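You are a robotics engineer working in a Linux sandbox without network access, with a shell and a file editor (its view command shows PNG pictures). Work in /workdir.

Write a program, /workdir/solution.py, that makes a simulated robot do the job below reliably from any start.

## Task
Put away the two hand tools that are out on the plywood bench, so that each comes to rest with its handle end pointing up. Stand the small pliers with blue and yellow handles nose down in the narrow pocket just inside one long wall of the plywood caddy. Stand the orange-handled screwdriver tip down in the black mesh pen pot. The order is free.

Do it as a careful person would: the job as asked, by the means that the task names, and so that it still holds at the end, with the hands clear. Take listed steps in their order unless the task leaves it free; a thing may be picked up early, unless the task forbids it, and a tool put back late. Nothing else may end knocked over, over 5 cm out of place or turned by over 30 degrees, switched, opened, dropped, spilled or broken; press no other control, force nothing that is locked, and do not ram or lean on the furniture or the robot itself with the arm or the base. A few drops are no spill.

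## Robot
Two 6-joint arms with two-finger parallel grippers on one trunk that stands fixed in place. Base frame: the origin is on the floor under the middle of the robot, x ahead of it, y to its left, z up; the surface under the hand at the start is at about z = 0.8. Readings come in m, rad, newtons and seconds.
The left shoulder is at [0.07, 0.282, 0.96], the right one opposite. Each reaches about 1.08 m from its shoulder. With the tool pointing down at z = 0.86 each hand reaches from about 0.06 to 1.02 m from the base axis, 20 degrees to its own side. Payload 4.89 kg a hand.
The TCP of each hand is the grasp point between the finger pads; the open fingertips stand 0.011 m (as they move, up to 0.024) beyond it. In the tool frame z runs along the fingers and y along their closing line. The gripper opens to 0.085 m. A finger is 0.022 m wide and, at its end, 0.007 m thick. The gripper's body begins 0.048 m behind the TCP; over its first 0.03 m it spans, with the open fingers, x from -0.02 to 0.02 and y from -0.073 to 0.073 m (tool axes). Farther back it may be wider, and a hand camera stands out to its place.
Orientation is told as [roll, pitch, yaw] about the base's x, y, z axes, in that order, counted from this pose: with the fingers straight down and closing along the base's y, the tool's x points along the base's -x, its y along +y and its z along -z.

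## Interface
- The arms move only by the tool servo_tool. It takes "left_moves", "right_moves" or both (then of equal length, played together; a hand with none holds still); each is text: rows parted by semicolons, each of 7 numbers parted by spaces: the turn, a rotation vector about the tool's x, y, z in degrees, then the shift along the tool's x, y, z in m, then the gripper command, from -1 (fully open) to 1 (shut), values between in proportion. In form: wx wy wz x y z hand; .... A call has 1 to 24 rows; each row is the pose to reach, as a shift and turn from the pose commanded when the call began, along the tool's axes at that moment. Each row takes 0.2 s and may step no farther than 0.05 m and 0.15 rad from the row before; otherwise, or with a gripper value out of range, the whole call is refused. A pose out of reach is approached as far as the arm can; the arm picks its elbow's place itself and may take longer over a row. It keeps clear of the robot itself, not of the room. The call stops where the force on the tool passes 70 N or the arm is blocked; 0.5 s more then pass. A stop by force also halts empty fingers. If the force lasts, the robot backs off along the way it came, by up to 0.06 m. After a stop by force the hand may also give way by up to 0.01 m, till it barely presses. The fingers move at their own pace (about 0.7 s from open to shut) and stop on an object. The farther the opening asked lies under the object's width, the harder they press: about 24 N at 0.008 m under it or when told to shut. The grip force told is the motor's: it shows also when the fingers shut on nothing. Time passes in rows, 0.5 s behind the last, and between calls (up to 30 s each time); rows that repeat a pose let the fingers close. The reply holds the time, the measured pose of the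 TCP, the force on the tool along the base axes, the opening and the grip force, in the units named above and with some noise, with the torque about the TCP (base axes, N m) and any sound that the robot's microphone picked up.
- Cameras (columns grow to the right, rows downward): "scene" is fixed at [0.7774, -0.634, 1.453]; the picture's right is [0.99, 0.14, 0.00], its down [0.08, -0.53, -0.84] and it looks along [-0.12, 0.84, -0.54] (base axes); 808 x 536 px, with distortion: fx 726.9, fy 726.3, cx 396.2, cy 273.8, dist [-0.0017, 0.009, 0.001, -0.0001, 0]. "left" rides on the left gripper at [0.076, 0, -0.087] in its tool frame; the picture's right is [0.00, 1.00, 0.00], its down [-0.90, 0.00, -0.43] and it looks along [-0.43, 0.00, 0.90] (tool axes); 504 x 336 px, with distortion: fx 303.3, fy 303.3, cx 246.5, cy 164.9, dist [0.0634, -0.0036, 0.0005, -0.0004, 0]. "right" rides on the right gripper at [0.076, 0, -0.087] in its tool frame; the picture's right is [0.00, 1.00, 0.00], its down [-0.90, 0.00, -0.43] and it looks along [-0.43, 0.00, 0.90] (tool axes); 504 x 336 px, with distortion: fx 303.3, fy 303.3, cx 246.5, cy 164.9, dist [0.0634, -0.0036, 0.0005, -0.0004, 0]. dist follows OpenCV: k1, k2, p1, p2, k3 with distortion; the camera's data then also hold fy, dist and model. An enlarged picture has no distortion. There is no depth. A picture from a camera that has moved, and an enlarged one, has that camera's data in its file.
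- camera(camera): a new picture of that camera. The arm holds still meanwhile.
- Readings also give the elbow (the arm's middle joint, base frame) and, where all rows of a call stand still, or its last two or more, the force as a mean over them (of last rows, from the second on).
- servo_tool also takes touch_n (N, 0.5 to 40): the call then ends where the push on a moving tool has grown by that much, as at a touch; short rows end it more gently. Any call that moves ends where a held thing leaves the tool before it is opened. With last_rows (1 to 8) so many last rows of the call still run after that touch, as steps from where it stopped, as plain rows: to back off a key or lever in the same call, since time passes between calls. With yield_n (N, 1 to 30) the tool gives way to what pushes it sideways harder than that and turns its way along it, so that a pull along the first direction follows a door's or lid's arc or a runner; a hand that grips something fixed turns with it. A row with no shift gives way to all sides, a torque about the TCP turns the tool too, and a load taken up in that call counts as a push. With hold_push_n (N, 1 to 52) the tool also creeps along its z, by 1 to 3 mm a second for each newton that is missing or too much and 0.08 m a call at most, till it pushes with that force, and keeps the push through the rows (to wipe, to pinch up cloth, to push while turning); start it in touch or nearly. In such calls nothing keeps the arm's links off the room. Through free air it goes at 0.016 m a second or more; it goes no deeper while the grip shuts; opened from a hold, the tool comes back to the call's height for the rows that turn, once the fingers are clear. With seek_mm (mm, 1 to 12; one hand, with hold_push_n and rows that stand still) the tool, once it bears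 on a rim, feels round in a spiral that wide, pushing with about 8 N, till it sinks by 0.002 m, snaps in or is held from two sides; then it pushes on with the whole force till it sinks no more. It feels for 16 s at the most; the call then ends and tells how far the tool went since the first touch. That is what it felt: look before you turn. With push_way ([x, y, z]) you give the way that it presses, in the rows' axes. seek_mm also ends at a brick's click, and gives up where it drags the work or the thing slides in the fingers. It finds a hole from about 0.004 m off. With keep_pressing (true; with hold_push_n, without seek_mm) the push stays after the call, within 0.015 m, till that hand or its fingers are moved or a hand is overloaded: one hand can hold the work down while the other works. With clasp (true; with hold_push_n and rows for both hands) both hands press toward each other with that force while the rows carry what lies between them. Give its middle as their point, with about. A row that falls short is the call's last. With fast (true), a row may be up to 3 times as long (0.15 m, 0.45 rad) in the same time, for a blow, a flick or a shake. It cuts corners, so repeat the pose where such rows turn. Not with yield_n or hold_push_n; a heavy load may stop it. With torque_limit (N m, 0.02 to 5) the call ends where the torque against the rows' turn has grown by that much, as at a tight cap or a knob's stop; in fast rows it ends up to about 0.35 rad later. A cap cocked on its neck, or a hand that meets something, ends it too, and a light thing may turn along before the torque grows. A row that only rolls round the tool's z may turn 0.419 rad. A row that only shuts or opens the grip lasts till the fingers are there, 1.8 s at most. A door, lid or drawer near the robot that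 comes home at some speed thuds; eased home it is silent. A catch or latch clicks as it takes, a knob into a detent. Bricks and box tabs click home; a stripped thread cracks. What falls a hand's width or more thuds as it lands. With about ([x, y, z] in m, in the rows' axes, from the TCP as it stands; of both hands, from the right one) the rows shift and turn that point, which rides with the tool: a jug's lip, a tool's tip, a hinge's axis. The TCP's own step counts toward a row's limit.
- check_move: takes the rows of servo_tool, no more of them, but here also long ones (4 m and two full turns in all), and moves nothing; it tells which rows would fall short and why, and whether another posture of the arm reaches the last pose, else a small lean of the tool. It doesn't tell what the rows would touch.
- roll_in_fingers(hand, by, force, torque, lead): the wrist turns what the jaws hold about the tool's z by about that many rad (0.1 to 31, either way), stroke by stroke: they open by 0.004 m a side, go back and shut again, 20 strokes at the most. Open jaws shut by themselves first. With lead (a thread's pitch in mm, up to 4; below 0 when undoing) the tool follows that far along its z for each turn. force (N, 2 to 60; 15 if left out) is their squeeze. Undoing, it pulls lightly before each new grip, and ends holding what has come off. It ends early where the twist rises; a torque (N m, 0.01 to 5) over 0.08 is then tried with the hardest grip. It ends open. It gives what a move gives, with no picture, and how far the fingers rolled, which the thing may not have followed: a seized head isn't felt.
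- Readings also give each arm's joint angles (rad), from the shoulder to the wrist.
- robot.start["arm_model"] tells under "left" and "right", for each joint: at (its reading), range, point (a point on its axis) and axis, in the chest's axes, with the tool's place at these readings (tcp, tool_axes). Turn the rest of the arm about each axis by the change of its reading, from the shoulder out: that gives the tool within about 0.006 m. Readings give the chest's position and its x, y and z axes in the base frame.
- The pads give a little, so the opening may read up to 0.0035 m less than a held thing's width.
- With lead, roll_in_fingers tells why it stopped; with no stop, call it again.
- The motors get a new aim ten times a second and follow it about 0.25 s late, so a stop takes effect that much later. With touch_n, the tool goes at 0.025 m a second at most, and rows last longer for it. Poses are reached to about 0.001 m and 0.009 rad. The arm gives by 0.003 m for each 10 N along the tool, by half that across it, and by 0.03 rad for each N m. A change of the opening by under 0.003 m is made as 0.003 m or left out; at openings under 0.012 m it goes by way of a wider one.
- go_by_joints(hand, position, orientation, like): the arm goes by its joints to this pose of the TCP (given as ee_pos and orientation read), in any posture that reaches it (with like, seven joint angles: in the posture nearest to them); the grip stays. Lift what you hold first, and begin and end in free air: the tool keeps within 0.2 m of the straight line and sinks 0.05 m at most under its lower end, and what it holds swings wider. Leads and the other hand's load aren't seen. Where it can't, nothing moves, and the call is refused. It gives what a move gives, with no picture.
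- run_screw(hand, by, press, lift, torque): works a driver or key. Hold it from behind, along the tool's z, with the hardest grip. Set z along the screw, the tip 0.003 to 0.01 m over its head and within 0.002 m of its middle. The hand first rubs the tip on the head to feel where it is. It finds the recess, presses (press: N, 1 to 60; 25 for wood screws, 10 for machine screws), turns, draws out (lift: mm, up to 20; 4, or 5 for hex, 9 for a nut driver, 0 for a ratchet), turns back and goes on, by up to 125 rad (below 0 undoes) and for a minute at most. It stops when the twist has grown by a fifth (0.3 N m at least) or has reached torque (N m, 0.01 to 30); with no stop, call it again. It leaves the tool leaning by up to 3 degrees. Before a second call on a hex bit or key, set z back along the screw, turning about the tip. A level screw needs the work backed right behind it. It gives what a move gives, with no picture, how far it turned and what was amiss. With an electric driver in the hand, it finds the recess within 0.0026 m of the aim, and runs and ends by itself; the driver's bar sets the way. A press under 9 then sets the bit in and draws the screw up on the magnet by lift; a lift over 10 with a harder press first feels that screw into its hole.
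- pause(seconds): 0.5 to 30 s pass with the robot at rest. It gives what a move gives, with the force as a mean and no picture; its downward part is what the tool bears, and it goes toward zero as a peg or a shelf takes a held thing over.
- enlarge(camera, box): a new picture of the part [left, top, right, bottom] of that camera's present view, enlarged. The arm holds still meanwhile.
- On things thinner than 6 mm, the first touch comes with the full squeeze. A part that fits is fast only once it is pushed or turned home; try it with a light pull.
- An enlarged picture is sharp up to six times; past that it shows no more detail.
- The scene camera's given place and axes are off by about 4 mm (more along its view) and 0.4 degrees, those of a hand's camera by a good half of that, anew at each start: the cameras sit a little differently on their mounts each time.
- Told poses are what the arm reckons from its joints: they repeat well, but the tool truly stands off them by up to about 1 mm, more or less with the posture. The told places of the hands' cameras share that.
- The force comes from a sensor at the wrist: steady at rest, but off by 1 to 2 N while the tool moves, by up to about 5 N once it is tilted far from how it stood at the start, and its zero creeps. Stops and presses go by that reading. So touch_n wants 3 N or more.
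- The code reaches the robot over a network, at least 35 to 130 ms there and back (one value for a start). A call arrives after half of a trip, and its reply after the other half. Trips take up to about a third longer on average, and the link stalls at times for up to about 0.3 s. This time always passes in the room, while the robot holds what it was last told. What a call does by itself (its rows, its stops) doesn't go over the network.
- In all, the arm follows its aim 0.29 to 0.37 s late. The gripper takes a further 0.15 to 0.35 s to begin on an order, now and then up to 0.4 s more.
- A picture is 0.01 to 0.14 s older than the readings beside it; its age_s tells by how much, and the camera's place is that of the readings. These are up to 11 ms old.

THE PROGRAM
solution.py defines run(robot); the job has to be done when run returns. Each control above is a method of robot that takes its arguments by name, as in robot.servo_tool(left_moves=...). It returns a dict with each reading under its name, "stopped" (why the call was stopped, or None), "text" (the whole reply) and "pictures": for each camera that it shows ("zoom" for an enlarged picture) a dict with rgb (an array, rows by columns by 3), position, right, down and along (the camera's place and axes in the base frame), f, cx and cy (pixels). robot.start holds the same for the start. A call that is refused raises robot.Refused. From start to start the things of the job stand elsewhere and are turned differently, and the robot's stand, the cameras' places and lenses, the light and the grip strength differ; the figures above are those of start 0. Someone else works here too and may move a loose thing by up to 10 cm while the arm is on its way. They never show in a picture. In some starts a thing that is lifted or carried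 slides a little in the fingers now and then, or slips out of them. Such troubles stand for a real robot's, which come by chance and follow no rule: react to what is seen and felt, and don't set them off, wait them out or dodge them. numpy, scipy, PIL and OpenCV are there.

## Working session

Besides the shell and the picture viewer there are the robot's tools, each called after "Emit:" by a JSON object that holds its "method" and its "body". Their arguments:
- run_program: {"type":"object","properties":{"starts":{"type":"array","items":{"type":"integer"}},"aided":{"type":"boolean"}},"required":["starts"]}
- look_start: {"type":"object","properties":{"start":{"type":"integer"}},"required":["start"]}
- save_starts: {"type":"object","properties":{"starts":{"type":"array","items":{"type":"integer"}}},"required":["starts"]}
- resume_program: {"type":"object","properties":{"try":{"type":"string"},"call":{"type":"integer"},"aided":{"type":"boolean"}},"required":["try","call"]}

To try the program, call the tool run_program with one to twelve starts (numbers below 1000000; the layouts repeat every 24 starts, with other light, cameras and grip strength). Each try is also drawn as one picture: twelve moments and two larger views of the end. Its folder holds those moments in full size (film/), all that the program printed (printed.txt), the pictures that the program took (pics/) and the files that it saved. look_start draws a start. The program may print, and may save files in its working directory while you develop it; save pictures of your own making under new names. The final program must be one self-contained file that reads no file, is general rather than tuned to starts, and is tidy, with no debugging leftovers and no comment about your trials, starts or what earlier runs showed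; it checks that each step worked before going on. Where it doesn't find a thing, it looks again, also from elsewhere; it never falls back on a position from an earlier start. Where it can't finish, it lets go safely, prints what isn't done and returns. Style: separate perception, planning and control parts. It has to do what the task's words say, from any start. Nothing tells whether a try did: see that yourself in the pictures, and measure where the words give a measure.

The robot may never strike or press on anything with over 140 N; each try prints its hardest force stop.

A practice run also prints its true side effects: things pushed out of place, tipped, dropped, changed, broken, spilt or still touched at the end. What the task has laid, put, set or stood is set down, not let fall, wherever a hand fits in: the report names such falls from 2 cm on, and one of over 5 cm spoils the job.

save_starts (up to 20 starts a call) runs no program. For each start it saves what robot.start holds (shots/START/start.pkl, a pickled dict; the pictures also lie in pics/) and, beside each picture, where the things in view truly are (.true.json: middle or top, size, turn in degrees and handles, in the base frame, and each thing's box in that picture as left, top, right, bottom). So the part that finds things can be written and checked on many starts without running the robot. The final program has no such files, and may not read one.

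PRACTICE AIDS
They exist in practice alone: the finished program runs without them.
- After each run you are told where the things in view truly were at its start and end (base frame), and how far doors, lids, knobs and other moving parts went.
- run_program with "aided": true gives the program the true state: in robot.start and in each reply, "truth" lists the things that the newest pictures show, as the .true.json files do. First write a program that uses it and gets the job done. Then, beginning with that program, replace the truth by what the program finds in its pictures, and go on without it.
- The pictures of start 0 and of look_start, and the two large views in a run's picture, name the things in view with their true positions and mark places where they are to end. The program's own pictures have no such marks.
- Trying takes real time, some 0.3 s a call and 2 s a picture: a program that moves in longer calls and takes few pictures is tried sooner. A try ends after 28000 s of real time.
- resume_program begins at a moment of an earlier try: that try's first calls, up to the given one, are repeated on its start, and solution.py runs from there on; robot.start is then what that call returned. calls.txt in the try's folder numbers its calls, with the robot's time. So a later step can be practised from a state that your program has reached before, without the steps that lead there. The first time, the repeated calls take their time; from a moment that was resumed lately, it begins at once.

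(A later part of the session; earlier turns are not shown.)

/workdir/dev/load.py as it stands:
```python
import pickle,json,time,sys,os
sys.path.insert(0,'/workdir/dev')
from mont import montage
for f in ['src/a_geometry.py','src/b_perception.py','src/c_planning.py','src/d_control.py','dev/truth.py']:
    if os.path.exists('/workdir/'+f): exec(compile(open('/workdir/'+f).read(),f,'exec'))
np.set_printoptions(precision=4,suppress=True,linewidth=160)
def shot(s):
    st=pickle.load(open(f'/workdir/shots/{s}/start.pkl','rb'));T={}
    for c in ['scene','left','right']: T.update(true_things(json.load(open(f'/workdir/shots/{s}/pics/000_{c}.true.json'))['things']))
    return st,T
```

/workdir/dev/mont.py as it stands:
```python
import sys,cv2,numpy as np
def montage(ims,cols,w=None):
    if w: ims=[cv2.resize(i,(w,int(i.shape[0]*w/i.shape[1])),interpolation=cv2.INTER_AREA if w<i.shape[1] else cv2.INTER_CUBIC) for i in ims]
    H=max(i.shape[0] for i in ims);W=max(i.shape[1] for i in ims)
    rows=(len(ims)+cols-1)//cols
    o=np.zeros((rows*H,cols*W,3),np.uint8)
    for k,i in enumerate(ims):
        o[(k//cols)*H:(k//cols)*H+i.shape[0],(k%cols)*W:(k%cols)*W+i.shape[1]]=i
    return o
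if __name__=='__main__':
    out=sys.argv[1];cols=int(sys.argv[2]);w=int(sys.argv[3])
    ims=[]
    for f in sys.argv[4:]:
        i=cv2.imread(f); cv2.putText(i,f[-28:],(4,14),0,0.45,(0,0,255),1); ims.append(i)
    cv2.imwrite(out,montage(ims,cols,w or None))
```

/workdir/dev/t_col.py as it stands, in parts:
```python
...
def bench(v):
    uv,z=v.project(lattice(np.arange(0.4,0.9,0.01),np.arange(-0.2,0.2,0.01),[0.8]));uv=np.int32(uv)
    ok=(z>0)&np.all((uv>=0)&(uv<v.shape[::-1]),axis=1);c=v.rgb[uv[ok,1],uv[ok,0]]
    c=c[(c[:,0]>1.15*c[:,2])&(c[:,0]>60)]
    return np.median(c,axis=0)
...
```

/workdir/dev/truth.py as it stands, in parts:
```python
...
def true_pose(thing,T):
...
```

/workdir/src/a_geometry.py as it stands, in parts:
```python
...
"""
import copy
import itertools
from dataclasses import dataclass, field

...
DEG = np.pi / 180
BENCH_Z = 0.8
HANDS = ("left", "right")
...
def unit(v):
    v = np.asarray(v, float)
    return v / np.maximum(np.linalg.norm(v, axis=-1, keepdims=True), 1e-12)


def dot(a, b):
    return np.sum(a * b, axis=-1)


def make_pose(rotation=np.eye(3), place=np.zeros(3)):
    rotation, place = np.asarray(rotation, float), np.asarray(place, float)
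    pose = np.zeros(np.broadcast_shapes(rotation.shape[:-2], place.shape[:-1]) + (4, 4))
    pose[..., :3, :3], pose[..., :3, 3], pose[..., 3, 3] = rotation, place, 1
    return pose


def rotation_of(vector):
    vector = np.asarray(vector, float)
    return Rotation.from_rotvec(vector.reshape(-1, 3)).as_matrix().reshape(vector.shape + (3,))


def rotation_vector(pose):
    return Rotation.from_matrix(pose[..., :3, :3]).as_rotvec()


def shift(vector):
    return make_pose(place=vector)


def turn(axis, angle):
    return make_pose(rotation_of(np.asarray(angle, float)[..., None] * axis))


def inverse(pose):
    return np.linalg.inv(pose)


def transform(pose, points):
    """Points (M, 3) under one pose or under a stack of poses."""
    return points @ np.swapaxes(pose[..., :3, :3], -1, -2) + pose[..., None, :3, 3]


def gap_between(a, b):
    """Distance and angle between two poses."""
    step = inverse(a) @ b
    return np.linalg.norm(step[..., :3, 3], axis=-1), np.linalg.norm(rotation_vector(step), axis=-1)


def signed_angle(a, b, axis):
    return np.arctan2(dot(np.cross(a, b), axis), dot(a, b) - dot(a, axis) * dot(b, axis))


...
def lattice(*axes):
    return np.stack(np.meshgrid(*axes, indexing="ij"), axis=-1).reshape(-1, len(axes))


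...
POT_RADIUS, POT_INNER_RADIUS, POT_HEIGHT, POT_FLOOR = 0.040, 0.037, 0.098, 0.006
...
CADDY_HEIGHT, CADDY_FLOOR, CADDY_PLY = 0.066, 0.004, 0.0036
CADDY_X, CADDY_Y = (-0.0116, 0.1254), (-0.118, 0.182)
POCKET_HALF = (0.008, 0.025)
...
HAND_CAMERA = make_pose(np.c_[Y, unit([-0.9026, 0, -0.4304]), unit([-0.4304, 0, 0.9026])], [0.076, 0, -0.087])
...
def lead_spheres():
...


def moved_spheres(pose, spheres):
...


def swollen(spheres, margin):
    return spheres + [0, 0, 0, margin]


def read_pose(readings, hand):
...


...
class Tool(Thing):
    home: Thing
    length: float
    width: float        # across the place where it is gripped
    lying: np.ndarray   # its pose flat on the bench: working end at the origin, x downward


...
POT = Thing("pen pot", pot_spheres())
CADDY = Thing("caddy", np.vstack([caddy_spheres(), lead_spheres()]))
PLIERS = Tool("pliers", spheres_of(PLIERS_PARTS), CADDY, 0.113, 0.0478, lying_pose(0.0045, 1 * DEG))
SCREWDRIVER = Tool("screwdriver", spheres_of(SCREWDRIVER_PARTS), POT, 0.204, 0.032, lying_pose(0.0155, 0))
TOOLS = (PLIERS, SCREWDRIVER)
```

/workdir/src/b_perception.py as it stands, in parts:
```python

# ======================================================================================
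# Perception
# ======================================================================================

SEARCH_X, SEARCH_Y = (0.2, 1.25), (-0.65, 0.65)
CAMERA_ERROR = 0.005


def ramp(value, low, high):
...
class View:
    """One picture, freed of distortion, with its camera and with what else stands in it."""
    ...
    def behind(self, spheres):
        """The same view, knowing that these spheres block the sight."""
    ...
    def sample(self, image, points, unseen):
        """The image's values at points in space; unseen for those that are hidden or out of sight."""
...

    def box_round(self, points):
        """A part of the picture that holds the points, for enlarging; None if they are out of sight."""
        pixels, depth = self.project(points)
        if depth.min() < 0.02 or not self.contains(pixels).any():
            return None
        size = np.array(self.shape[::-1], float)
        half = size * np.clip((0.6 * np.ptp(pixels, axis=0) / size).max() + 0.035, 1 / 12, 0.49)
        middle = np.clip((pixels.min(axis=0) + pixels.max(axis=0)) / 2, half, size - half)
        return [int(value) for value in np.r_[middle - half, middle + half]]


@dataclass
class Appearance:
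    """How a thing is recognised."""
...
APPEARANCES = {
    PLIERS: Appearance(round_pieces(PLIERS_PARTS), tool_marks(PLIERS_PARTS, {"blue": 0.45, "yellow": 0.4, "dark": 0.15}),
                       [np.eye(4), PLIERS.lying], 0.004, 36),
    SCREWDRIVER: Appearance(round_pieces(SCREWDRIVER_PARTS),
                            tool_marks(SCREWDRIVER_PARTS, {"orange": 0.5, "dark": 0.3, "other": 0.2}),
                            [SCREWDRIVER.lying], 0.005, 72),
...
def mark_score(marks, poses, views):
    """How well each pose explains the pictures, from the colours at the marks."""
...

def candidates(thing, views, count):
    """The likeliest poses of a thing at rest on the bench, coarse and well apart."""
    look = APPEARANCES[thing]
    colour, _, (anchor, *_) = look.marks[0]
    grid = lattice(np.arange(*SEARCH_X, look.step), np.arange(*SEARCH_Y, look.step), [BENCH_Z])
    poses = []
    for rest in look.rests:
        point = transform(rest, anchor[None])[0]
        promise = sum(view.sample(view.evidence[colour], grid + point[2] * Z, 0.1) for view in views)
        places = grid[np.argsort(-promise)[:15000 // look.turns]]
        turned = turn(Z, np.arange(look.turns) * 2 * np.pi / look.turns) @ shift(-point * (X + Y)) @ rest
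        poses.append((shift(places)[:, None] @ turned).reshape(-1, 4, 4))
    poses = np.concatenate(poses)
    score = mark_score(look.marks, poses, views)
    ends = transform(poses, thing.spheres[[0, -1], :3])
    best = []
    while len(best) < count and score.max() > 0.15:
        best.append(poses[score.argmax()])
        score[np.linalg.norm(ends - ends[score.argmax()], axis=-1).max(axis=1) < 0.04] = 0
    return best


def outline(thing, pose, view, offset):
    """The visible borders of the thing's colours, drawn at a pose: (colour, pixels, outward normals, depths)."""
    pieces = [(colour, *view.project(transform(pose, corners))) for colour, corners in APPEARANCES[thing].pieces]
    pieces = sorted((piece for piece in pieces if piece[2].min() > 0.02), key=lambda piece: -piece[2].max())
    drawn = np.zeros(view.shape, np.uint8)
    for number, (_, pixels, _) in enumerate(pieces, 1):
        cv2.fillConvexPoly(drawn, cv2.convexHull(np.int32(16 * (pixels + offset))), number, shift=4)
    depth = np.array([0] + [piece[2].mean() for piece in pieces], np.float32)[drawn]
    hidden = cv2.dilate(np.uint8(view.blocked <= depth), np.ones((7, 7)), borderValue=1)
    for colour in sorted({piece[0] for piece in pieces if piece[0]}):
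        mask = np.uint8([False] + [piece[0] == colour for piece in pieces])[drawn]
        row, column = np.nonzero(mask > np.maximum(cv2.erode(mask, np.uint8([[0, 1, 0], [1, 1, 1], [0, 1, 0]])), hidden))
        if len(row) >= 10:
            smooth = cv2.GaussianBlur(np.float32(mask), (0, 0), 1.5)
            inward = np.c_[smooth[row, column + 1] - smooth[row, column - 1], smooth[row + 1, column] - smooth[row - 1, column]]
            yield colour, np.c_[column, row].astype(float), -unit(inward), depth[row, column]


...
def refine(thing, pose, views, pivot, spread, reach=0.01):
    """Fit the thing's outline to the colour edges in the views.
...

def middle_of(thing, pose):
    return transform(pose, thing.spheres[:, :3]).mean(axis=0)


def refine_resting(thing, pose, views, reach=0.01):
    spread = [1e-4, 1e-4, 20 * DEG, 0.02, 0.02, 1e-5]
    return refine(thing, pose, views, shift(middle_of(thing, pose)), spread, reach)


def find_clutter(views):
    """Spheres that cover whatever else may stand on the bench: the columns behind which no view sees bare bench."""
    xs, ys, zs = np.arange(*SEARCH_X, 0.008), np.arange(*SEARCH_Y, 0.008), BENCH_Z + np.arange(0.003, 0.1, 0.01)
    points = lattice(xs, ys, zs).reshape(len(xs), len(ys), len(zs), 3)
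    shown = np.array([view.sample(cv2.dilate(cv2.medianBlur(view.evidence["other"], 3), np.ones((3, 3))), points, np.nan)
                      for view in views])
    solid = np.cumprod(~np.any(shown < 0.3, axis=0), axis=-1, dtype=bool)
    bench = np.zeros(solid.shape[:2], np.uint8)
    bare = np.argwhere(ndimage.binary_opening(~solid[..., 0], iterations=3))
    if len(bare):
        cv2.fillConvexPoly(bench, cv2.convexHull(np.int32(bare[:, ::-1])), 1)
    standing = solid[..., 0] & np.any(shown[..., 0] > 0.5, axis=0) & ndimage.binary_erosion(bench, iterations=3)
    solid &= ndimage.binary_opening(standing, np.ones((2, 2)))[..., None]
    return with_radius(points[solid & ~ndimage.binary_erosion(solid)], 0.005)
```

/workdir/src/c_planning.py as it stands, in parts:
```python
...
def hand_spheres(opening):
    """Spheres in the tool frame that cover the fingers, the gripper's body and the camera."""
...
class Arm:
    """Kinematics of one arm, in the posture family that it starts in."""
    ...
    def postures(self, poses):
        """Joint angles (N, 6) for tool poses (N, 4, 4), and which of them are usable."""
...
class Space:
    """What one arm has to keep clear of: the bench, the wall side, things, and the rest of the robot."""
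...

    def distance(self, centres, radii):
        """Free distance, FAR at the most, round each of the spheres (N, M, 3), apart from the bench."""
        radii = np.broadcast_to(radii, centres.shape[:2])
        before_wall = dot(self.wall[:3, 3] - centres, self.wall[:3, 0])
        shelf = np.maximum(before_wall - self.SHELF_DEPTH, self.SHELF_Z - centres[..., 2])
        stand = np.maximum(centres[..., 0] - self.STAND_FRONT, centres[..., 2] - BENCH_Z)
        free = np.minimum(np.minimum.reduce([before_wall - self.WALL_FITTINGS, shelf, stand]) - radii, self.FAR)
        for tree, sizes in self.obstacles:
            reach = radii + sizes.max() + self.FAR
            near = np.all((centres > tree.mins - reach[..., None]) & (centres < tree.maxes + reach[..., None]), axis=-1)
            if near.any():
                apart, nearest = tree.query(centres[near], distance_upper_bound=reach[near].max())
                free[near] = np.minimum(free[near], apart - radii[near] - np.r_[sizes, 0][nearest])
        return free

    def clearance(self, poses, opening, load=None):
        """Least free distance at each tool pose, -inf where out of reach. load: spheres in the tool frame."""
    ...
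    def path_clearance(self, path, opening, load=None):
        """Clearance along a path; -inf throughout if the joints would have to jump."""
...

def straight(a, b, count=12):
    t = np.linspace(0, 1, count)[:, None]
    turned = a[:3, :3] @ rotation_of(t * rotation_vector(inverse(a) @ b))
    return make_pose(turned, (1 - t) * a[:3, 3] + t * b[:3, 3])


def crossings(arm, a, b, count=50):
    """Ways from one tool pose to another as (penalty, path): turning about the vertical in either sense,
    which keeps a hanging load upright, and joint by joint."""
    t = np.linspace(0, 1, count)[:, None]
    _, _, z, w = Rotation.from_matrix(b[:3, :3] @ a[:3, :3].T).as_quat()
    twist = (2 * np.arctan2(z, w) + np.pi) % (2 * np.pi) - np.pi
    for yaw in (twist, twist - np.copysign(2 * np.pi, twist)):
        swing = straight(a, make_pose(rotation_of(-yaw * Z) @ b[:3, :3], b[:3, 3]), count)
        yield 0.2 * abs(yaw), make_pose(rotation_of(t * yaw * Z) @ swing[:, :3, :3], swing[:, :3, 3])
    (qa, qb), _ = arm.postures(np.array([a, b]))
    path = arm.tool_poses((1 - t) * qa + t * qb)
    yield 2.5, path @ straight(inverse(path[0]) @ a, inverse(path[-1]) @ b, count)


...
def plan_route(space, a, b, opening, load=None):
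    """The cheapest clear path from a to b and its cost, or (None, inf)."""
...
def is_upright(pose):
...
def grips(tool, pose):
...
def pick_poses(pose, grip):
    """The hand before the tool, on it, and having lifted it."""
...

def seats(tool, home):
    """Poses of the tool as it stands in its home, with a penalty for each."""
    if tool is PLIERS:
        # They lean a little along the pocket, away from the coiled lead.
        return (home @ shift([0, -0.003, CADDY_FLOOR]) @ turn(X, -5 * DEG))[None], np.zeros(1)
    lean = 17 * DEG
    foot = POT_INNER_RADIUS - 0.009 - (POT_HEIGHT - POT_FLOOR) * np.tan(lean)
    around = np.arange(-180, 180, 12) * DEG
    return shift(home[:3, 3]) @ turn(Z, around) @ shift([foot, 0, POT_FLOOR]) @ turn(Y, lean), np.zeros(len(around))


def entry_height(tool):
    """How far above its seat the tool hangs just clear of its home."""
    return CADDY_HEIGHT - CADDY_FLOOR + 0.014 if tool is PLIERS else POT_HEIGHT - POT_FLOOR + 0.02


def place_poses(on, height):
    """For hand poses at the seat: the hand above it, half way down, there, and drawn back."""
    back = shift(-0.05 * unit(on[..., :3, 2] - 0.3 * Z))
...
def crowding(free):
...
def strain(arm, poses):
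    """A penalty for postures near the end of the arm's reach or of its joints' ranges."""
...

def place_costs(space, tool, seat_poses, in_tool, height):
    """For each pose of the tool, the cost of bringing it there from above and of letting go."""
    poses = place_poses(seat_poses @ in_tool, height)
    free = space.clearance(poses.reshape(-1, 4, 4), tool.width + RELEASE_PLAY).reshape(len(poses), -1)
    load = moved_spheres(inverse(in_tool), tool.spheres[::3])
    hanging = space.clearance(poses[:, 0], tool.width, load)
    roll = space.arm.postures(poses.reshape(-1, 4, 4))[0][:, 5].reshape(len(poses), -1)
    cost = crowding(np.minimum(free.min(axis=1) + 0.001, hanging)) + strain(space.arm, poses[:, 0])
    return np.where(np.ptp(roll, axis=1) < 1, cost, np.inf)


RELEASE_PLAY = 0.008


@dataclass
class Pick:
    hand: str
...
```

View /workdir/dev/m1.png

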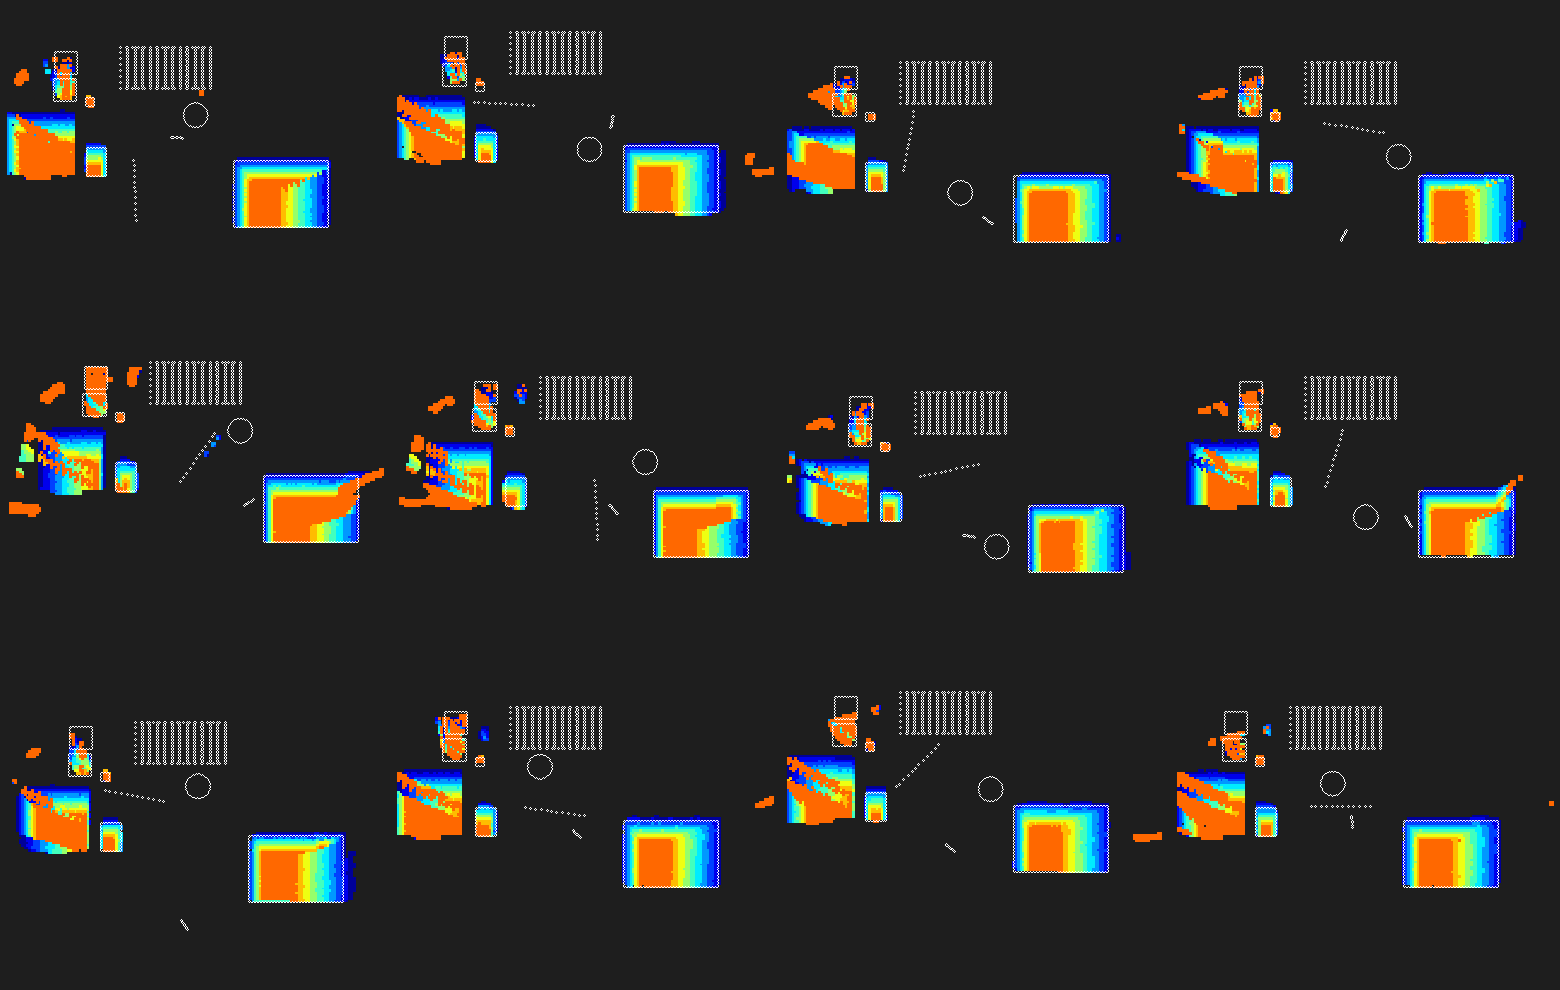

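```bash
cd /workdir && python - <<'E'
p='src/b_perception.py';s=open(p).read()
a=s.index('    def box_round');b=s.index('@dataclass\nclass Appearance')
s=s[:a].rstrip()+'\n\n\n'+s[b:]
a=s.index('def candidates');b=s.index('def outline')
s=s[:a]+'''def resting_poses(thing, views):
    """Poses at rest on the bench, at the places where the pictures show the thing's first colour."""
    look = APPEARANCES[thing]
    colour, _, (anchor, *_) = look.marks[0]
    grid = lattice(np.arange(*SEARCH_X, look.step), np.arange(*SEARCH_Y, look.step), [BENCH_Z])
    poses = []
    for rest in look.rests:
        point = transform(rest, anchor[None])[0]
        promise = sum(view.sample(view.evidence[colour], grid + point[2] * Z, 0.1) for view in views)
        places = grid[np.argsort(-promise)[:15000 // look.turns]]
        turned = turn(Z, np.arange(look.turns) * 2 * np.pi / look.turns) @ shift(-point * (X + Y)) @ rest
        poses.append((shift(places)[:, None] @ turned).reshape(-1, 4, 4))
    return np.concatenate(poses)


def likeliest(thing, poses, views, count):
    """The few poses that explain the pictures best and lie well apart."""
    score = mark_score(APPEARANCES[thing].marks, poses, views)
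    ends = transform(poses, thing.spheres[[0, -1], :3])
    best = []
    while len(best) < count and score.max() > 0.2:
        best.append(poses[score.argmax()])
        score[np.linalg.norm(ends - ends[score.argmax()], axis=-1).max(axis=1) < 0.04] = 0
    return best


'''+s[b:]
a=s.index('def middle_of');b=s.index('def find_clutter')
s=s[:a]+'''def middle_of(thing, pose):
    return transform(pose, thing.spheres[:, :3]).mean(axis=0)


def best_fit(fits):
    """The best supported of the fits, which are made only until one is convincing; None if none will do."""
    best = None
    for fit in fits:
        if fit.support > (best.support if best else LEAST_SUPPORT) and fit.extent > LEAST_EXTENT:
            best = fit
            if fit.support > GOOD_SUPPORT:
                break
    return best


def refine_resting(thing, pose, views):
    return refine(thing, pose, views, shift(middle_of(thing, pose)), [1e-4, 1e-4, 20 * DEG, 0.02, 0.02, 1e-5])


def refine_freely(thing, pose, views):
    return refine(thing, pose, views, shift(middle_of(thing, pose)), [15 * DEG] * 3 + [0.015] * 3)


def find_on_bench(thing, views):
    guesses = likeliest(thing, resting_poses(thing, views), views, 4)
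    return best_fit(refine_resting(thing, pose, views) for pose in guesses)


def find_among(thing, poses, views):
    return best_fit(refine_freely(thing, pose, views) for pose in likeliest(thing, poses, views, 3))


def find_again(thing, pose, views):
    """A thing that should still be at about this pose."""
    on_bench = any(np.allclose(pose[2], rest[2] + [0, 0, 0, BENCH_Z], atol=0.001) for rest in APPEARANCES[thing].rests)
    return best_fit([(refine_resting if on_bench else refine_freely)(thing, pose, views)])


def find_in_hand(tool, hand_pose, held, views):
    """A tool that was last at the pose held in the hand's frame, and may have slid."""
    slides = [np.eye(4)] + [slide for s in (-1, 1) for slide in (
        turn(Y, s * 14 * DEG), turn(held[:3, 2], s * 14 * DEG), shift(s * 0.01 * held[:3, 2]))]
    spread = [8 * DEG, 15 * DEG, 8 * DEG, 0.006, 0.004, 0.006]
    return best_fit(refine(tool, hand_pose @ slide @ held, views, hand_pose, spread, 0.006) for slide in slides)


def find_pocket(caddy, view):
    """The caddy as one camera sees it from close above."""
    view = view.behind(swollen(moved_spheres(caddy, lead_spheres()), 0.002))
    spread = [0.2 * DEG, 0.2 * DEG, 3 * DEG, 0.01, 0.01, 0.003]
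    nudges = [(0, 0, 0), (0.01, 0, 0), (-0.01, 0, 0), (0, 0.01, 0), (0, -0.01, 0)]
    return best_fit(refine(CADDY, shift(nudge) @ caddy, [view], shift(middle_of(CADDY, caddy)), spread) for nudge in nudges)


def is_home(tool, pose, home):
    """Whether the tool stands in its home, working end down and well inside."""
    local = inverse(home) @ pose
    rim = CADDY_HEIGHT if tool is PLIERS else POT_HEIGHT
    if local[2, 2] < np.cos(45 * DEG) or local[2, 3] > 0.4 * rim:
        return False
    at_rim = local[:2, 3] + local[:2, 2] * (rim - local[2, 3]) / local[2, 2]
    if tool is PLIERS:
        return bool(np.all(np.abs(at_rim) < np.add(POCKET_HALF, 0.008)))
    return bool(np.linalg.norm(at_rim) < POT_RADIUS + 0.004)


'''+s[b:]
s=s.replace("CAMERA_ERROR = 0.005\n","CAMERA_ERROR = 0.005\nLEAST_SUPPORT, GOOD_SUPPORT, LEAST_EXTENT = 0.42, 0.72, 0.06\n")
open(p,'w').write(s)

p='src/c_planning.py';s=open(p).read()
s=s.replace('''RELEASE_PLAY = 0.008


@dataclass
class Pick''','''@dataclass
class Pick''')
s=s.replace('''# ======================================================================================

def fingertip_reach''','''# ======================================================================================

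FULL_OPENING, RELEASE_PLAY = 0.085, 0.008


def fingertip_reach''')
a=s.index('def seats');b=s.index('def entry_height')
s=s[:a]+'''def seats(tool, home):
    """Poses of the tool as it stands in its home."""
    if tool is PLIERS:
        # They lean a little along the pocket, away from the coiled lead.
        return (home @ shift([0, -0.003, CADDY_FLOOR]) @ turn(X, -5 * DEG))[None]
    lean = 17 * DEG
    foot = POT_INNER_RADIUS - 0.009 - (POT_HEIGHT - POT_FLOOR) * np.tan(lean)
    return shift(home[:3, 3]) @ turn(Z, np.arange(-180, 180, 12) * DEG) @ shift([foot, 0, POT_FLOOR]) @ turn(Y, lean)


def spare_places(tool):
    """Poses of the tool lying just above the middle of the bench."""
    places = lattice(np.arange(0.5, 0.85, 0.08), np.arange(-0.24, 0.25, 0.08), [BENCH_Z + 0.015])
    lying = turn(Z, np.arange(8) * np.pi / 4) @ tool.lying @ shift(-tool.length / 2 * Z)
    return (shift(places)[:, None] @ lying).reshape(-1, 4, 4)


'''+s[b:]
a=s.index('def place_costs')
s=s[:a]+'''def load_of(tool, held):
    return moved_spheres(held, tool.spheres[::3])


def place_costs(space, tool, held, targets, height):
    """For each target pose of the tool, the cost of bringing it there from above and of letting go."""
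    poses = place_poses(targets @ inverse(held), height)
    free = space.clearance(poses.reshape(-1, 4, 4), tool.width + RELEASE_PLAY).reshape(len(poses), -1)
    hanging = space.clearance(poses[:, 0], tool.width, load_of(tool, held))
    roll = space.arm.postures(poses.reshape(-1, 4, 4))[0][:, 5].reshape(len(poses), -1)
    cost = crowding(np.minimum(free.min(axis=1) + 0.001, hanging)) + strain(space.arm, poses[:, 0])
    return np.where(np.ptp(roll, axis=1) < 1, cost, np.inf)


def travel_costs(arm, start, goals):
    return 0.3 * np.abs(arm.postures(goals)[0] - arm.postures(start[None])[0]).max(axis=1)


def plan_carry(space, start, tool, held, targets, height):
    """The number of the best target pose for a held tool and the path to above it, or (None, None)."""
    entries = shift(height * Z) @ targets @ inverse(held)
    costs = place_costs(space, tool, held, targets, height) + travel_costs(space.arm, start, entries)
    for number in np.argsort(costs)[:min(8, np.isfinite(costs).sum())]:
        path, _ = plan_route(space, start, entries[number], tool.width, load_of(tool, held))
        if path is not None:
            return number, path
    return None, None


@dataclass
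class Pick:
    hand: str
    pose: np.ndarray    # of the tool, in the one of its like-looking poses that the grip refers to
    grip: Grip
    cost: float
    route: np.ndarray = None


def like_poses(tool, pose):
    return [pose, pose @ turn(Z, np.pi)] if is_upright(pose) else [pose]


def pick_clearance(space, tool, pose, grip):
    poses = pick_poses(pose, grip)
    path = np.concatenate([poses[:1], straight(poses[0], poses[1], 5), poses[2:]])
    return min(space.path_clearance(path, grip.opening).min(), space.clearance(poses[1:2], tool.width)[0] + 0.002)


def plan_pick(spaces, starts, tool, pose, targets, height):
    """The best hand and grip to take the tool with and bring it to one of the target poses, or None."""
    options = []
    for hand, space in spaces.items():
        onward = {}
        for variant, grip in itertools.product(like_poses(tool, pose), grips(tool, pose)):
            free = pick_clearance(space, tool, variant, grip)
            if free < 0.001:
                continue
            key, poses = grip.in_tool.tobytes(), pick_poses(variant, grip)
            if key not in onward:
                onward[key] = place_costs(space, tool, inverse(grip.in_tool), targets, height)
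            entries = shift(height * Z) @ targets @ grip.in_tool
            costs = onward[key] + travel_costs(space.arm, poses[2], entries)
            cost = costs.min() + grip.penalty + crowding(free) + strain(space.arm, poses).max()
            if np.isfinite(cost):
                options.append((Pick(hand, variant, grip, cost), poses, entries[costs.argmin()]))
    picks = []
    for pick, (before, _, lifted), entry in sorted(options, key=lambda option: option[0].cost)[:30]:
        space = spaces[pick.hand]
        pick.route, coming = plan_route(space.beside(moved_spheres(pose, tool.spheres)), starts[pick.hand], before,
                                        pick.grip.opening)
        if pick.route is not None:
            going = plan_route(space, lifted, entry, tool.width, load_of(tool, inverse(pick.grip.in_tool)))[1]
            pick.cost += 0.1 * coming + 0.3 * going
            picks += [pick] if np.isfinite(going) else []
        if len(picks) == 6:
            break
    return min(picks, key=lambda pick: pick.cost, default=None)


# Where a hand's camera looks from and what it looks at, for the left hand; the right one is its mirror image.
# The first is where the hands wait: high up at their own side.
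VIEWPOINTS = [((0.36, 0.42, 1.25), (0.75, 0.0, 0.85)), ((0.58, 0.24, 1.22), (0.76, 0.06, 0.8)),
              ((0.45, 0.3, 1.25), (0.52, 0.14, 0.8))]


def viewing_pose(arm, viewpoint):
    place, point = np.array(viewpoint) * [1, np.sign(arm.points[0, 1]), 1]
    ahead = unit(point - place)
    down = unit(X + Z - ahead * dot(X + Z, ahead)) if place[0] > 0.4 else unit(Z - ahead * dot(Z, ahead))
    return make_pose(np.c_[np.cross(down, ahead), down, ahead], place) @ inverse(HAND_CAMERA)
'''
s=s.replace('''    def distance(self, centres, radii):''','''    def beside(self, spheres):
        """The same space with one more obstacle."""
        space = Space(self.arm, [spheres], self.wall)
        space.obstacles += self.obstacles
        return space

    def distance(self, centres, radii):''')
open(p,'w').write(s)
E
cat > src/d_control.py <<'E'


# ======================================================================================
# Control
# ======================================================================================

class Setback(Exception):
    """A step did not work out; the job goes on from a fresh look at the bench."""


class Body:
    """The robot's readings, moves and pictures."""

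    ROWS, SETTLING_ROWS = 22, 2

    def __init__(self, robot):
        self.robot, self.readings = robot, robot.start
        self.arms = {hand: Arm(robot.start, hand) for hand in HANDS}
        self.asked_opening = dict.fromkeys(HANDS, FULL_OPENING)
        self.bench_colours = {}

    def pose(self, hand):
        return read_pose(self.readings, hand)

    def opening(self, hand):
        return self.readings[hand + "_opening"]

    def is_holding(self, hand):
        return self.asked_opening[hand] == 0 and self.opening(hand) > 0.004

    def spheres(self, hand):
        arm = self.arms[hand]
        centres, radii, _ = arm.spheres(np.array(self.readings[hand + "_joint angles"])[None, arm.joints])
        return np.vstack([np.c_[centres[0], radii], moved_spheres(self.pose(hand), hand_spheres(self.opening(hand)))])

    def view(self, camera):
        view = View(self.robot.camera(camera=camera)["pictures"][camera], self.bench_colours.get(camera))
        self.bench_colours[camera] = view.bench_colour
        return view.behind(np.vstack([self.spheres(hand) for hand in HANDS]))

    def send(self, hand, poses, **options):
        """One call that takes the hand through the poses. Returns why it was stopped, if it was."""
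        steps = inverse(self.pose(hand)) @ poses
        rows = np.c_[rotation_vector(steps) / DEG, steps[:, :3, 3],
                     np.full(len(steps), 1 - 2 * self.asked_opening[hand] / FULL_OPENING)]
        text = ";".join(" ".join(f"{value:.5f}" for value in row) for row in rows)
        try:
            self.readings = self.robot.servo_tool(**{hand + "_moves": text}, **options)
        except self.robot.Refused as refusal:
            raise Setback(f"the {hand} hand's move was refused: {refusal}") from refusal
        return self.readings["stopped"]

    def follow(self, hand, path, step=0.03, **options):
        """Take the hand along a path, by at most step a row. Returns why it was stopped, if it was."""
        path = np.concatenate([self.pose(hand)[None], path])
        distance, angle = gap_between(path[:-1], path[1:])
        progress = np.r_[0, np.cumsum(np.maximum(distance / step, angle / min(0.12, 12 * step)) + 1e-6)]
        poses = []
        for goal in np.linspace(0, progress[-1], int(np.ceil(progress[-1])) + 1)[1:]:
            i = min(np.searchsorted(progress, goal, "right"), len(path) - 1)
            poses.append(between(path[i - 1], path[i], (goal - progress[i - 1]) / (progress[i] - progress[i - 1])))
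        for first in range(0, len(poses), self.ROWS):
            rows = poses[first:first + self.ROWS]
            stopped = self.send(hand, np.array(rows + rows[-1:] * self.SETTLING_ROWS), **options)
            if stopped:
                return stopped
            distance, angle = gap_between(self.pose(hand), rows[-1])
            if distance > 0.006 or angle > 0.04:
                return "it fell short of its goal"
        return None

    def move(self, hand, path, step=0.03, **options):
        """Like follow, for a move that has to get through."""
        stopped = self.follow(hand, path, step, **options)
        if stopped:
            raise Setback(f"the {hand} hand's move ended early: {stopped}")

    def set_opening(self, hand, opening):
        self.asked_opening[hand] = opening
        self.send(hand, self.pose(hand)[None])


class Job:
    """Puts the tools away, looking before and after each step."""

    ATTEMPTS = 6

    def __init__(self, robot):
        self.body = Body(robot)
        self.poses = {}
        self.clutter = np.zeros((0, 4))
        self.wall = shift(2 * X)
        self.carried = {}       # hand: (tool, its pose in the hand's frame)

    def space(self, hand, without=None):
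        things = [moved_spheres(pose, thing.spheres) for thing, pose in self.poses.items() if thing is not without]
        others = [swollen(self.body.spheres(other), 0.02) for other in HANDS if other != hand]
        return Space(self.body.arms[hand], things + others + [self.clutter], self.wall)

    def is_done(self, tool):
        return tool in self.poses and tool.home in self.poses and is_home(tool, self.poses[tool], self.poses[tool.home])

    # Looking round

    def take_up(self, hand, viewpoint):
        """Bring an empty hand to a viewpoint. Returns whether there was a way."""
        start, goal = self.body.pose(hand), viewing_pose(self.body.arms[hand], viewpoint)
        if max(gap_between(start, goal)) < 0.01:
            return True
        path, _ = plan_route(self.space(hand), start, goal, self.body.opening(hand))
        if path is not None:
            self.body.move(hand, path)
        return path is not None

    def park(self):
        for hand in HANDS:
            if not self.take_up(hand, VIEWPOINTS[0]):
                raise Setback(f"the {hand} hand has no clear way back")

    def recognise(self, views):
        fits = {thing: find_on_bench(thing, views) for thing in (CADDY, POT)}
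        for tool in TOOLS:
            found = [find_on_bench(tool, views)]
            if fits[tool.home]:
                found.append(find_among(tool, seats(tool, fits[tool.home].pose), views))
            fits[tool] = max(filter(None, found), key=lambda fit: fit.support, default=None)
        self.poses = {thing: fit.pose for thing, fit in fits.items() if fit}
        if CADDY in self.poses:
            self.wall = self.poses[CADDY] @ shift(CADDY_X[1] * X)

    def survey(self):
        """Find the tools, their homes and the clutter, from more viewpoints while one of them is missing."""
        self.park()
        scene, views = self.body.view("scene"), [self.body.view(hand) for hand in HANDS]
        if CADDY not in self.poses:
            self.recognise(views + [scene])
        for viewpoint in VIEWPOINTS[1:]:
            views += [self.body.view(hand) for hand in HANDS if self.take_up(hand, viewpoint)]
            self.recognise(views + [scene])
            if len(self.poses) == len(APPEARANCES):
                break
        self.clutter = find_clutter(views, [moved_spheres(pose, thing.spheres) for thing, pose in self.poses.items()])
        self.park()

    # Taking a tool

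    def choose_pick(self, tool):
        targets = seats(tool, self.poses[tool.home])
        starts = {hand: self.body.pose(hand) for hand in HANDS}
        pick = plan_pick({hand: self.space(hand, tool) for hand in HANDS}, starts, tool, self.poses[tool], targets,
                         entry_height(tool))
        if pick is None:
            raise Setback(f"no clear way to take the {tool.name} to the {tool.home.name}")
        return pick

    def look_closely(self, hand, tool, pose, tolerance):
        """The tool's pose as the hand's camera sees it, if it still is where it was."""
        fit = find_again(tool, pose, [self.body.view(hand)])
        if fit is None or displacement(tool.spheres, pose, fit.pose) > tolerance:
            raise Setback(f"the {tool.name} is not where it was seen before")
        return fit.pose

    def take(self, tool):
        """Grip the tool and lift it. Returns the hand."""
        pick = self.choose_pick(tool)
        hand, grip, body = pick.hand, pick.grip, self.body
        body.set_opening(hand, grip.opening)
        body.move(hand, pick.route)
        pose = self.poses[tool] = self.look_closely(hand, tool, pick.pose, 0.02)
        if pick_clearance(self.space(hand, tool), tool, pose, grip) < -0.003:
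            raise Setback(f"too little room round the {tool.name}")
        before, on, _ = pick_poses(pose, grip)
        stopped = body.follow(hand, [before, on], 0.005, touch_n=5)
        if gap_between(body.pose(hand), on)[0] > 0.004:
            raise Setback(f"the hand did not get to the {tool.name}: {stopped}")
        self.look_closely(hand, tool, pose, 0.012)
        self.carried[hand] = tool, inverse(body.pose(hand)) @ pose
        body.set_opening(hand, 0)
        if abs(body.opening(hand) - tool.width) > 0.004:
            body.set_opening(hand, grip.opening)
            raise Setback(f"the fingers did not close on the handle of the {tool.name}")
        del self.poses[tool]
        self.lift(hand)
        return hand

    def lift(self, hand):
        """Straight up, until the hand and its load hang free."""
        tool, held = self.carried[hand]
        poses = shift(np.arange(0.03, 0.14, 0.01)[:, None] * Z) @ self.body.pose(hand)
        free = self.space(hand).clearance(poses, tool.width, load_of(tool, held))
        self.body.move(hand, poses[[np.argmax(free > 0.001)]], 0.01)

    # Putting it in

    def look_at_load(self, hand, views):
        tool, held = self.carried[hand]
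        fit = find_in_hand(tool, self.body.pose(hand), held, views) if self.body.is_holding(hand) else None
        if fit is None:
            raise Setback(f"the {tool.name} is no longer held as it was gripped")
        self.carried[hand] = tool, inverse(self.body.pose(hand)) @ fit.pose
        return fit.pose

    def look_before_lowering(self, hand):
        """Update where the load and its home are. Returns the load's pose.

        The pocket leaves the pliers only 2 mm a side, so one camera measures both and its own error cancels.
        """
        tool, _ = self.carried[hand]
        views = [self.body.view(camera) for camera in ([hand] if tool is PLIERS else [*HANDS, "scene"])]
        pose = self.look_at_load(hand, views)
        views = [view.behind(moved_spheres(pose, tool.spheres)) for view in views]
        if tool is PLIERS:
            fit = find_pocket(self.poses[CADDY], views[0])
        else:
            fit = find_again(POT, self.poses[POT], views) or find_on_bench(POT, views)
        if fit is None:
            raise Setback(f"the {tool.home.name} is not in sight")
        self.poses[tool.home] = fit.pose
        return pose

    def carry(self, hand, targets, height):
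        """Bring the load above the best of the target poses. Returns that one's number."""
        tool, held = self.carried[hand]
        number, path = plan_carry(self.space(hand), self.body.pose(hand), tool, held, targets, height)
        if path is None:
            raise Setback(f"no clear way to carry the {tool.name}")
        self.body.move(hand, path)
        return number

    def insert(self, hand):
        """Line the load up above its home and lower it in stages until it stands on the floor there."""
        body, (tool, _) = self.body, self.carried[hand]
        heights = (entry_height(tool), 0.018, -0.006)
        stage, number = 0, self.carry(hand, seats(tool, self.poses[tool.home]), heights[0])
        for _ in range(14):
            pose = self.look_before_lowering(hand)
            targets = seats(tool, self.poses[tool.home])
            goal = targets[number] @ inverse(self.carried[hand][1])
            height = pose[2, 3] - targets[number, 2, 3]
            error = displacement(tool.spheres, pose, shift(height * Z) @ targets[number])
            if error > 0.025 or self.space(hand).clearance(goal[None], tool.width)[0] < -0.001:
                if stage:
                    self.lift(hand)
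                stage, number = 0, self.carry(hand, targets, heights[0])
                continue
            stage += error < tool.play * (2 - stage)
            path = shift(np.outer([height, heights[stage]], Z)) @ goal
            touched = body.follow(hand, path, 0.001 if stage == 2 else 0.005, touch_n=3.5)
            if not body.is_holding(hand):
                raise Setback(f"the {tool.name} left the fingers")
            left_to_go = body.pose(hand)[2, 3] - goal[2, 3]
            if left_to_go < 0.007:
                return
            if touched:
                stage = int(left_to_go < heights[1])
                body.move(hand, [shift(0.008 * Z) @ body.pose(hand)], 0.005)
        raise Setback(f"the {tool.name} would not go into the {tool.home.name}")

    def release(self, hand):
        """Open a little, draw back, and open wide."""
        tool, held = self.carried.pop(hand)
        self.poses[tool] = self.body.pose(hand) @ held
        self.body.set_opening(hand, max(self.body.opening(hand), tool.width) + RELEASE_PLAY)
        self.body.move(hand, place_poses(self.body.pose(hand), 0)[-1:], 0.01)

    def put_away(self, tool):
        for thing in (tool, tool.home):
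            if thing not in self.poses:
                raise Setback(f"the {thing.name} was not found")
        hand = self.take(tool)
        self.look_at_load(hand, [self.body.view(hand)])
        self.insert(hand)
        self.release(hand)

    # After a setback

    def lay_down(self, hand):
        """Lower the load onto a free part of the bench, or else where it is, and let go."""
        tool, _ = self.carried[hand]
        try:
            self.lift(hand)
            self.carry(hand, spare_places(tool), 0.03)
        except Setback as setback:
            print(setback)
        if self.body.is_holding(hand):
            pose = self.body.pose(hand)
            self.body.follow(hand, [shift((BENCH_Z - pose[2, 3]) * Z) @ pose], 0.003, touch_n=3.5)
            self.release(hand)

    def recover(self):
        """Leave both hands empty and out from among the things."""
        for hand in HANDS:
            if self.body.is_holding(hand):
                self.lay_down(hand)
            self.carried.pop(hand, None)
            pose = self.body.pose(hand)
            if pose[2, 3] < BENCH_Z + 0.13:
                self.body.follow(hand, [shift(0.06 * unit(Z - pose[:3, 2])) @ pose], 0.01)

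    def do(self):
        """Work until both tools are seen in their homes or the attempts are used up."""
        attempts = dict.fromkeys(TOOLS, 0)
        for _ in range(len(TOOLS) * self.ATTEMPTS + 2):
            try:
                self.survey()
                tools = [tool for tool in TOOLS if not self.is_done(tool) and attempts[tool] < self.ATTEMPTS]
                if not tools:
                    return
                attempts[tools[0]] += 1
                self.put_away(tools[0])
            except Setback as setback:
                print(setback)
                with contextlib.suppress(Setback):
                    self.recover()


def run(robot):
    job = Job(robot)
    job.do()
    for tool in TOOLS:
        done = job.is_done(tool)
        print(f"{'Done' if done else 'NOT done'}: the {tool.name} in the {tool.home.name}.")
E
python - <<'E'
p='/workdir/src/a_geometry.py';s=open(p).read()
s=s.replace("import copy\n","import contextlib\nimport copy\n").replace("dataclass, field","dataclass")
s=s.replace('''def signed_angle(''','''def between(a, b, share):
    """The poses these shares of the way from a to b."""
    share = np.asarray(share, float)[..., None]
    turned = a[:3, :3] @ rotation_of(share * rotation_vector(inverse(a) @ b))
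    return make_pose(turned, (1 - share) * a[:3, 3] + share * b[:3, 3])


def displacement(spheres, a, b):
    """How far any of the spheres moves from one pose to the other."""
    return np.linalg.norm(transform(a, spheres[:, :3]) - transform(b, spheres[:, :3]), axis=1).max()


def signed_angle(''')
s=s.replace('''    lying: np.ndarray ''','''    play: float         # how far it may be out of line as it goes into its home
    lying: np.ndarray ''')
s=s.replace("0.113, 0.0478, lying","0.113, 0.0478, 0.002, lying").replace("0.204, 0.032, lying","0.204, 0.033, 0.006, lying")
open(p,'w').write(s)
p='/workdir/src/c_planning.py';s=open(p).read()
a=s.index('    t = np.linspace(0, 1, count)[:, None]\n    turned = a');b=s.index('def crossings')
s=s[:a]+'    return between(a, b, np.linspace(0, 1, count))\n\n\n'+s[b:]
open(p,'w').write(s)
p='/workdir/src/b_perception.py';s=open(p).read()
s=s.replace('def find_clutter(views):','def find_clutter(views, known):')
s=s.replace('''    """Spheres that cover whatever else may stand on the bench: the columns behind which no view sees bare bench."""
''','''    """Spheres that cover whatever may stand on the bench besides the known spheres: all the columns
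    behind which no view sees bare bench."""
    known = swollen(np.vstack(known + [[0, 0, 0, 0]]), 0.012)
    views = [view.behind(known) for view in views]
''')
s=s.replace('''    solid &= ndimage.binary_opening(standing''','''    standing &= cKDTree(known[:, :2]).query(points[:, :, 0, :2])[0] > 0.02
    solid &= ndimage.binary_opening(standing''')
open(p,'w').write(s)
E
cat > dev/t_view.py <<'E'
exec(open('/workdir/dev/load.py').read())
for s in (0,1,3,4):
    st,T=shot(s);C=true_pose(CADDY,T)
    for h in HANDS:
        arm=Arm(st,h);o=Arm(st,'left' if h=='right' else 'right');prev=read_pose(st,h)
        for vp in VIEWPOINTS+VIEWPOINTS[:1]:
            P=viewing_pose(arm,vp);Po=viewing_pose(o,vp);c,r,_=o.spheres(o.postures(Po[None])[0])
            sp=Space(arm,[np.c_[c[0],r+0.02],swollen(moved_spheres(Po,hand_spheres(0.085)),0.02)],C@shift([CADDY_X[1],0,0]))
            q,ok=arm.postures(P[None]);print(s,h,P[:3,3],P[:3,2],q[0].round(2),ok,sp.clearance(P[None],0.085),plan_route(sp,prev,P,0.085)[1]);prev=P
E
python dev/t_view.py | head -20
```

```text
0 left [0.4342 0.3401 1.2119] [ 0.3361 -0.3619 -0.8695] [-0.5  -0.55  1.9   1.49  1.07 -1.29] [ True] [0.03] 0.16448365585427568
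0 left [0.6485 0.195  1.1385] [-0.0516 -0.2727 -0.9607] [ 0.04  0.27  1.28  1.51  1.29 -0.25] [ True] [0.03] 0.09218684198605587
0 left [0.4957 0.2562 1.1534] [-0.2773 -0.2036 -0.939 ] [-0.04  0.03  1.48  1.21  1.38 -0.4 ] [ True] [0.03] 0.014617200561252198
0 left [0.4342 0.3401 1.2119] [ 0.3361 -0.3619 -0.8695] [-0.5  -0.55  1.9   1.49  1.07 -1.29] [ True] [0.03] 0.08302190549731635
0 right [ 0.4342 -0.3401  1.2119] [ 0.3361  0.3619 -0.8695] [-0.5  -0.55  1.9   1.49  1.07 -1.29] [ True] [0.03] 0.16448365585427568
0 right [ 0.6485 -0.195   1.1385] [-0.0516  0.2727 -0.9607] [ 0.04  0.27  1.28  1.51  1.29 -0.25] [ True] [0.03] 0.09218684198605587
0 right [ 0.4957 -0.2562  1.1534] [-0.2773  0.2036 -0.939 ] [-0.04  0.03  1.48  1.21  1.38 -0.4 ] [ True] [0.03] 0.014617200561252198
0 right [ 0.4342 -0.3401  1.2119] [ 0.3361  0.3619 -0.8695] [-0.5  -0.55  1.9   1.49  1.07 -1.29] [ True] [0.03] 0.08302190549731635
1 left [0.4342 0.3401 1.2119] [ 0.3361 -0.3619 -0.8695] [-0.5  -0.55  1.9   1.49  1.07 -1.29] [ True] [0.03] 0.16458969367264445
1 left [0.6485 0.195  1.1385] [-0.0516 -0.2727 -0.9607] [ 0.04  0.27  1.28  1.51  1.29 -0.25] [ True] [0.03] 0.09218684198605587
1 left [0.4957 0.2562 1.1534] [-0.2773 -0.2036 -0.939 ] [-0.04  0.03  1.48  1.21  1.38 -0.4 ] [ True] [0.03] 0.014617200561252198
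1 left [0.4342 0.3401 1.2119] [ 0.3361 -0.3619 -0.8695] [-0.5  -0.55  1.9   1.49  1.07 -1.29] [ True] [0.03] 0.08302190549731635
1 right [ 0.4342 -0.3401  1.2119] [ 0.3361  0.3619 -0.8695] [-0.5  -0.55  1.9   1.49  1.07 -1.29] [ True] [0.03] 0.16448365585427568
1 right [ 0.6485 -0.195   1.1385] [-0.0516  0.2727 -0.9607] [ 0.04  0.27  1.28  1.51  1.29 -0.25] [ True] [0.03] 0.09218684198605587
1 right [ 0.4957 -0.2562  1.1534] [-0.2773  0.2036 -0.939 ] [-0.04  0.03  1.48  1.21  1.38 -0.4 ] [ True] [0.03] 0.014617200561252198
1 right [ 0.4342 -0.3401  1.2119] [ 0.3361  0.3619 -0.8695] [-0.5  -0.55  1.9   1.49  1.07 -1.29] [ True] [0.03] 0.08302190549731635
3 left [0.4342 0.3401 1.2119] [ 0.3361 -0.3619 -0.8695] [-0.5  -0.55  1.9   1.49  1.07 -1.29] [ True] [0.03] 0.16448365585427568
3 left [0.6485 0.195  1.1385] [-0.0516 -0.2727 -0.9607] [ 0.04  0.27  1.28  1.51  1.29 -0.25] [ True] [0.03] 0.09218684198605587
3 left [0.4957 0.2562 1.1534] [-0.2773 -0.2036 -0.939 ] [-0.04  0.03  1.48  1.21  1.38 -0.39] [ True] [0.03] 0.014617200561252198
3 left [0.4342 0.3401 1.2119] [ 0.3361 -0.3619 -0.8695] [-0.5  -0.55  1.9   1.49  1.07 -1.29] [ True] [0.03] 0.08302190549731635
```

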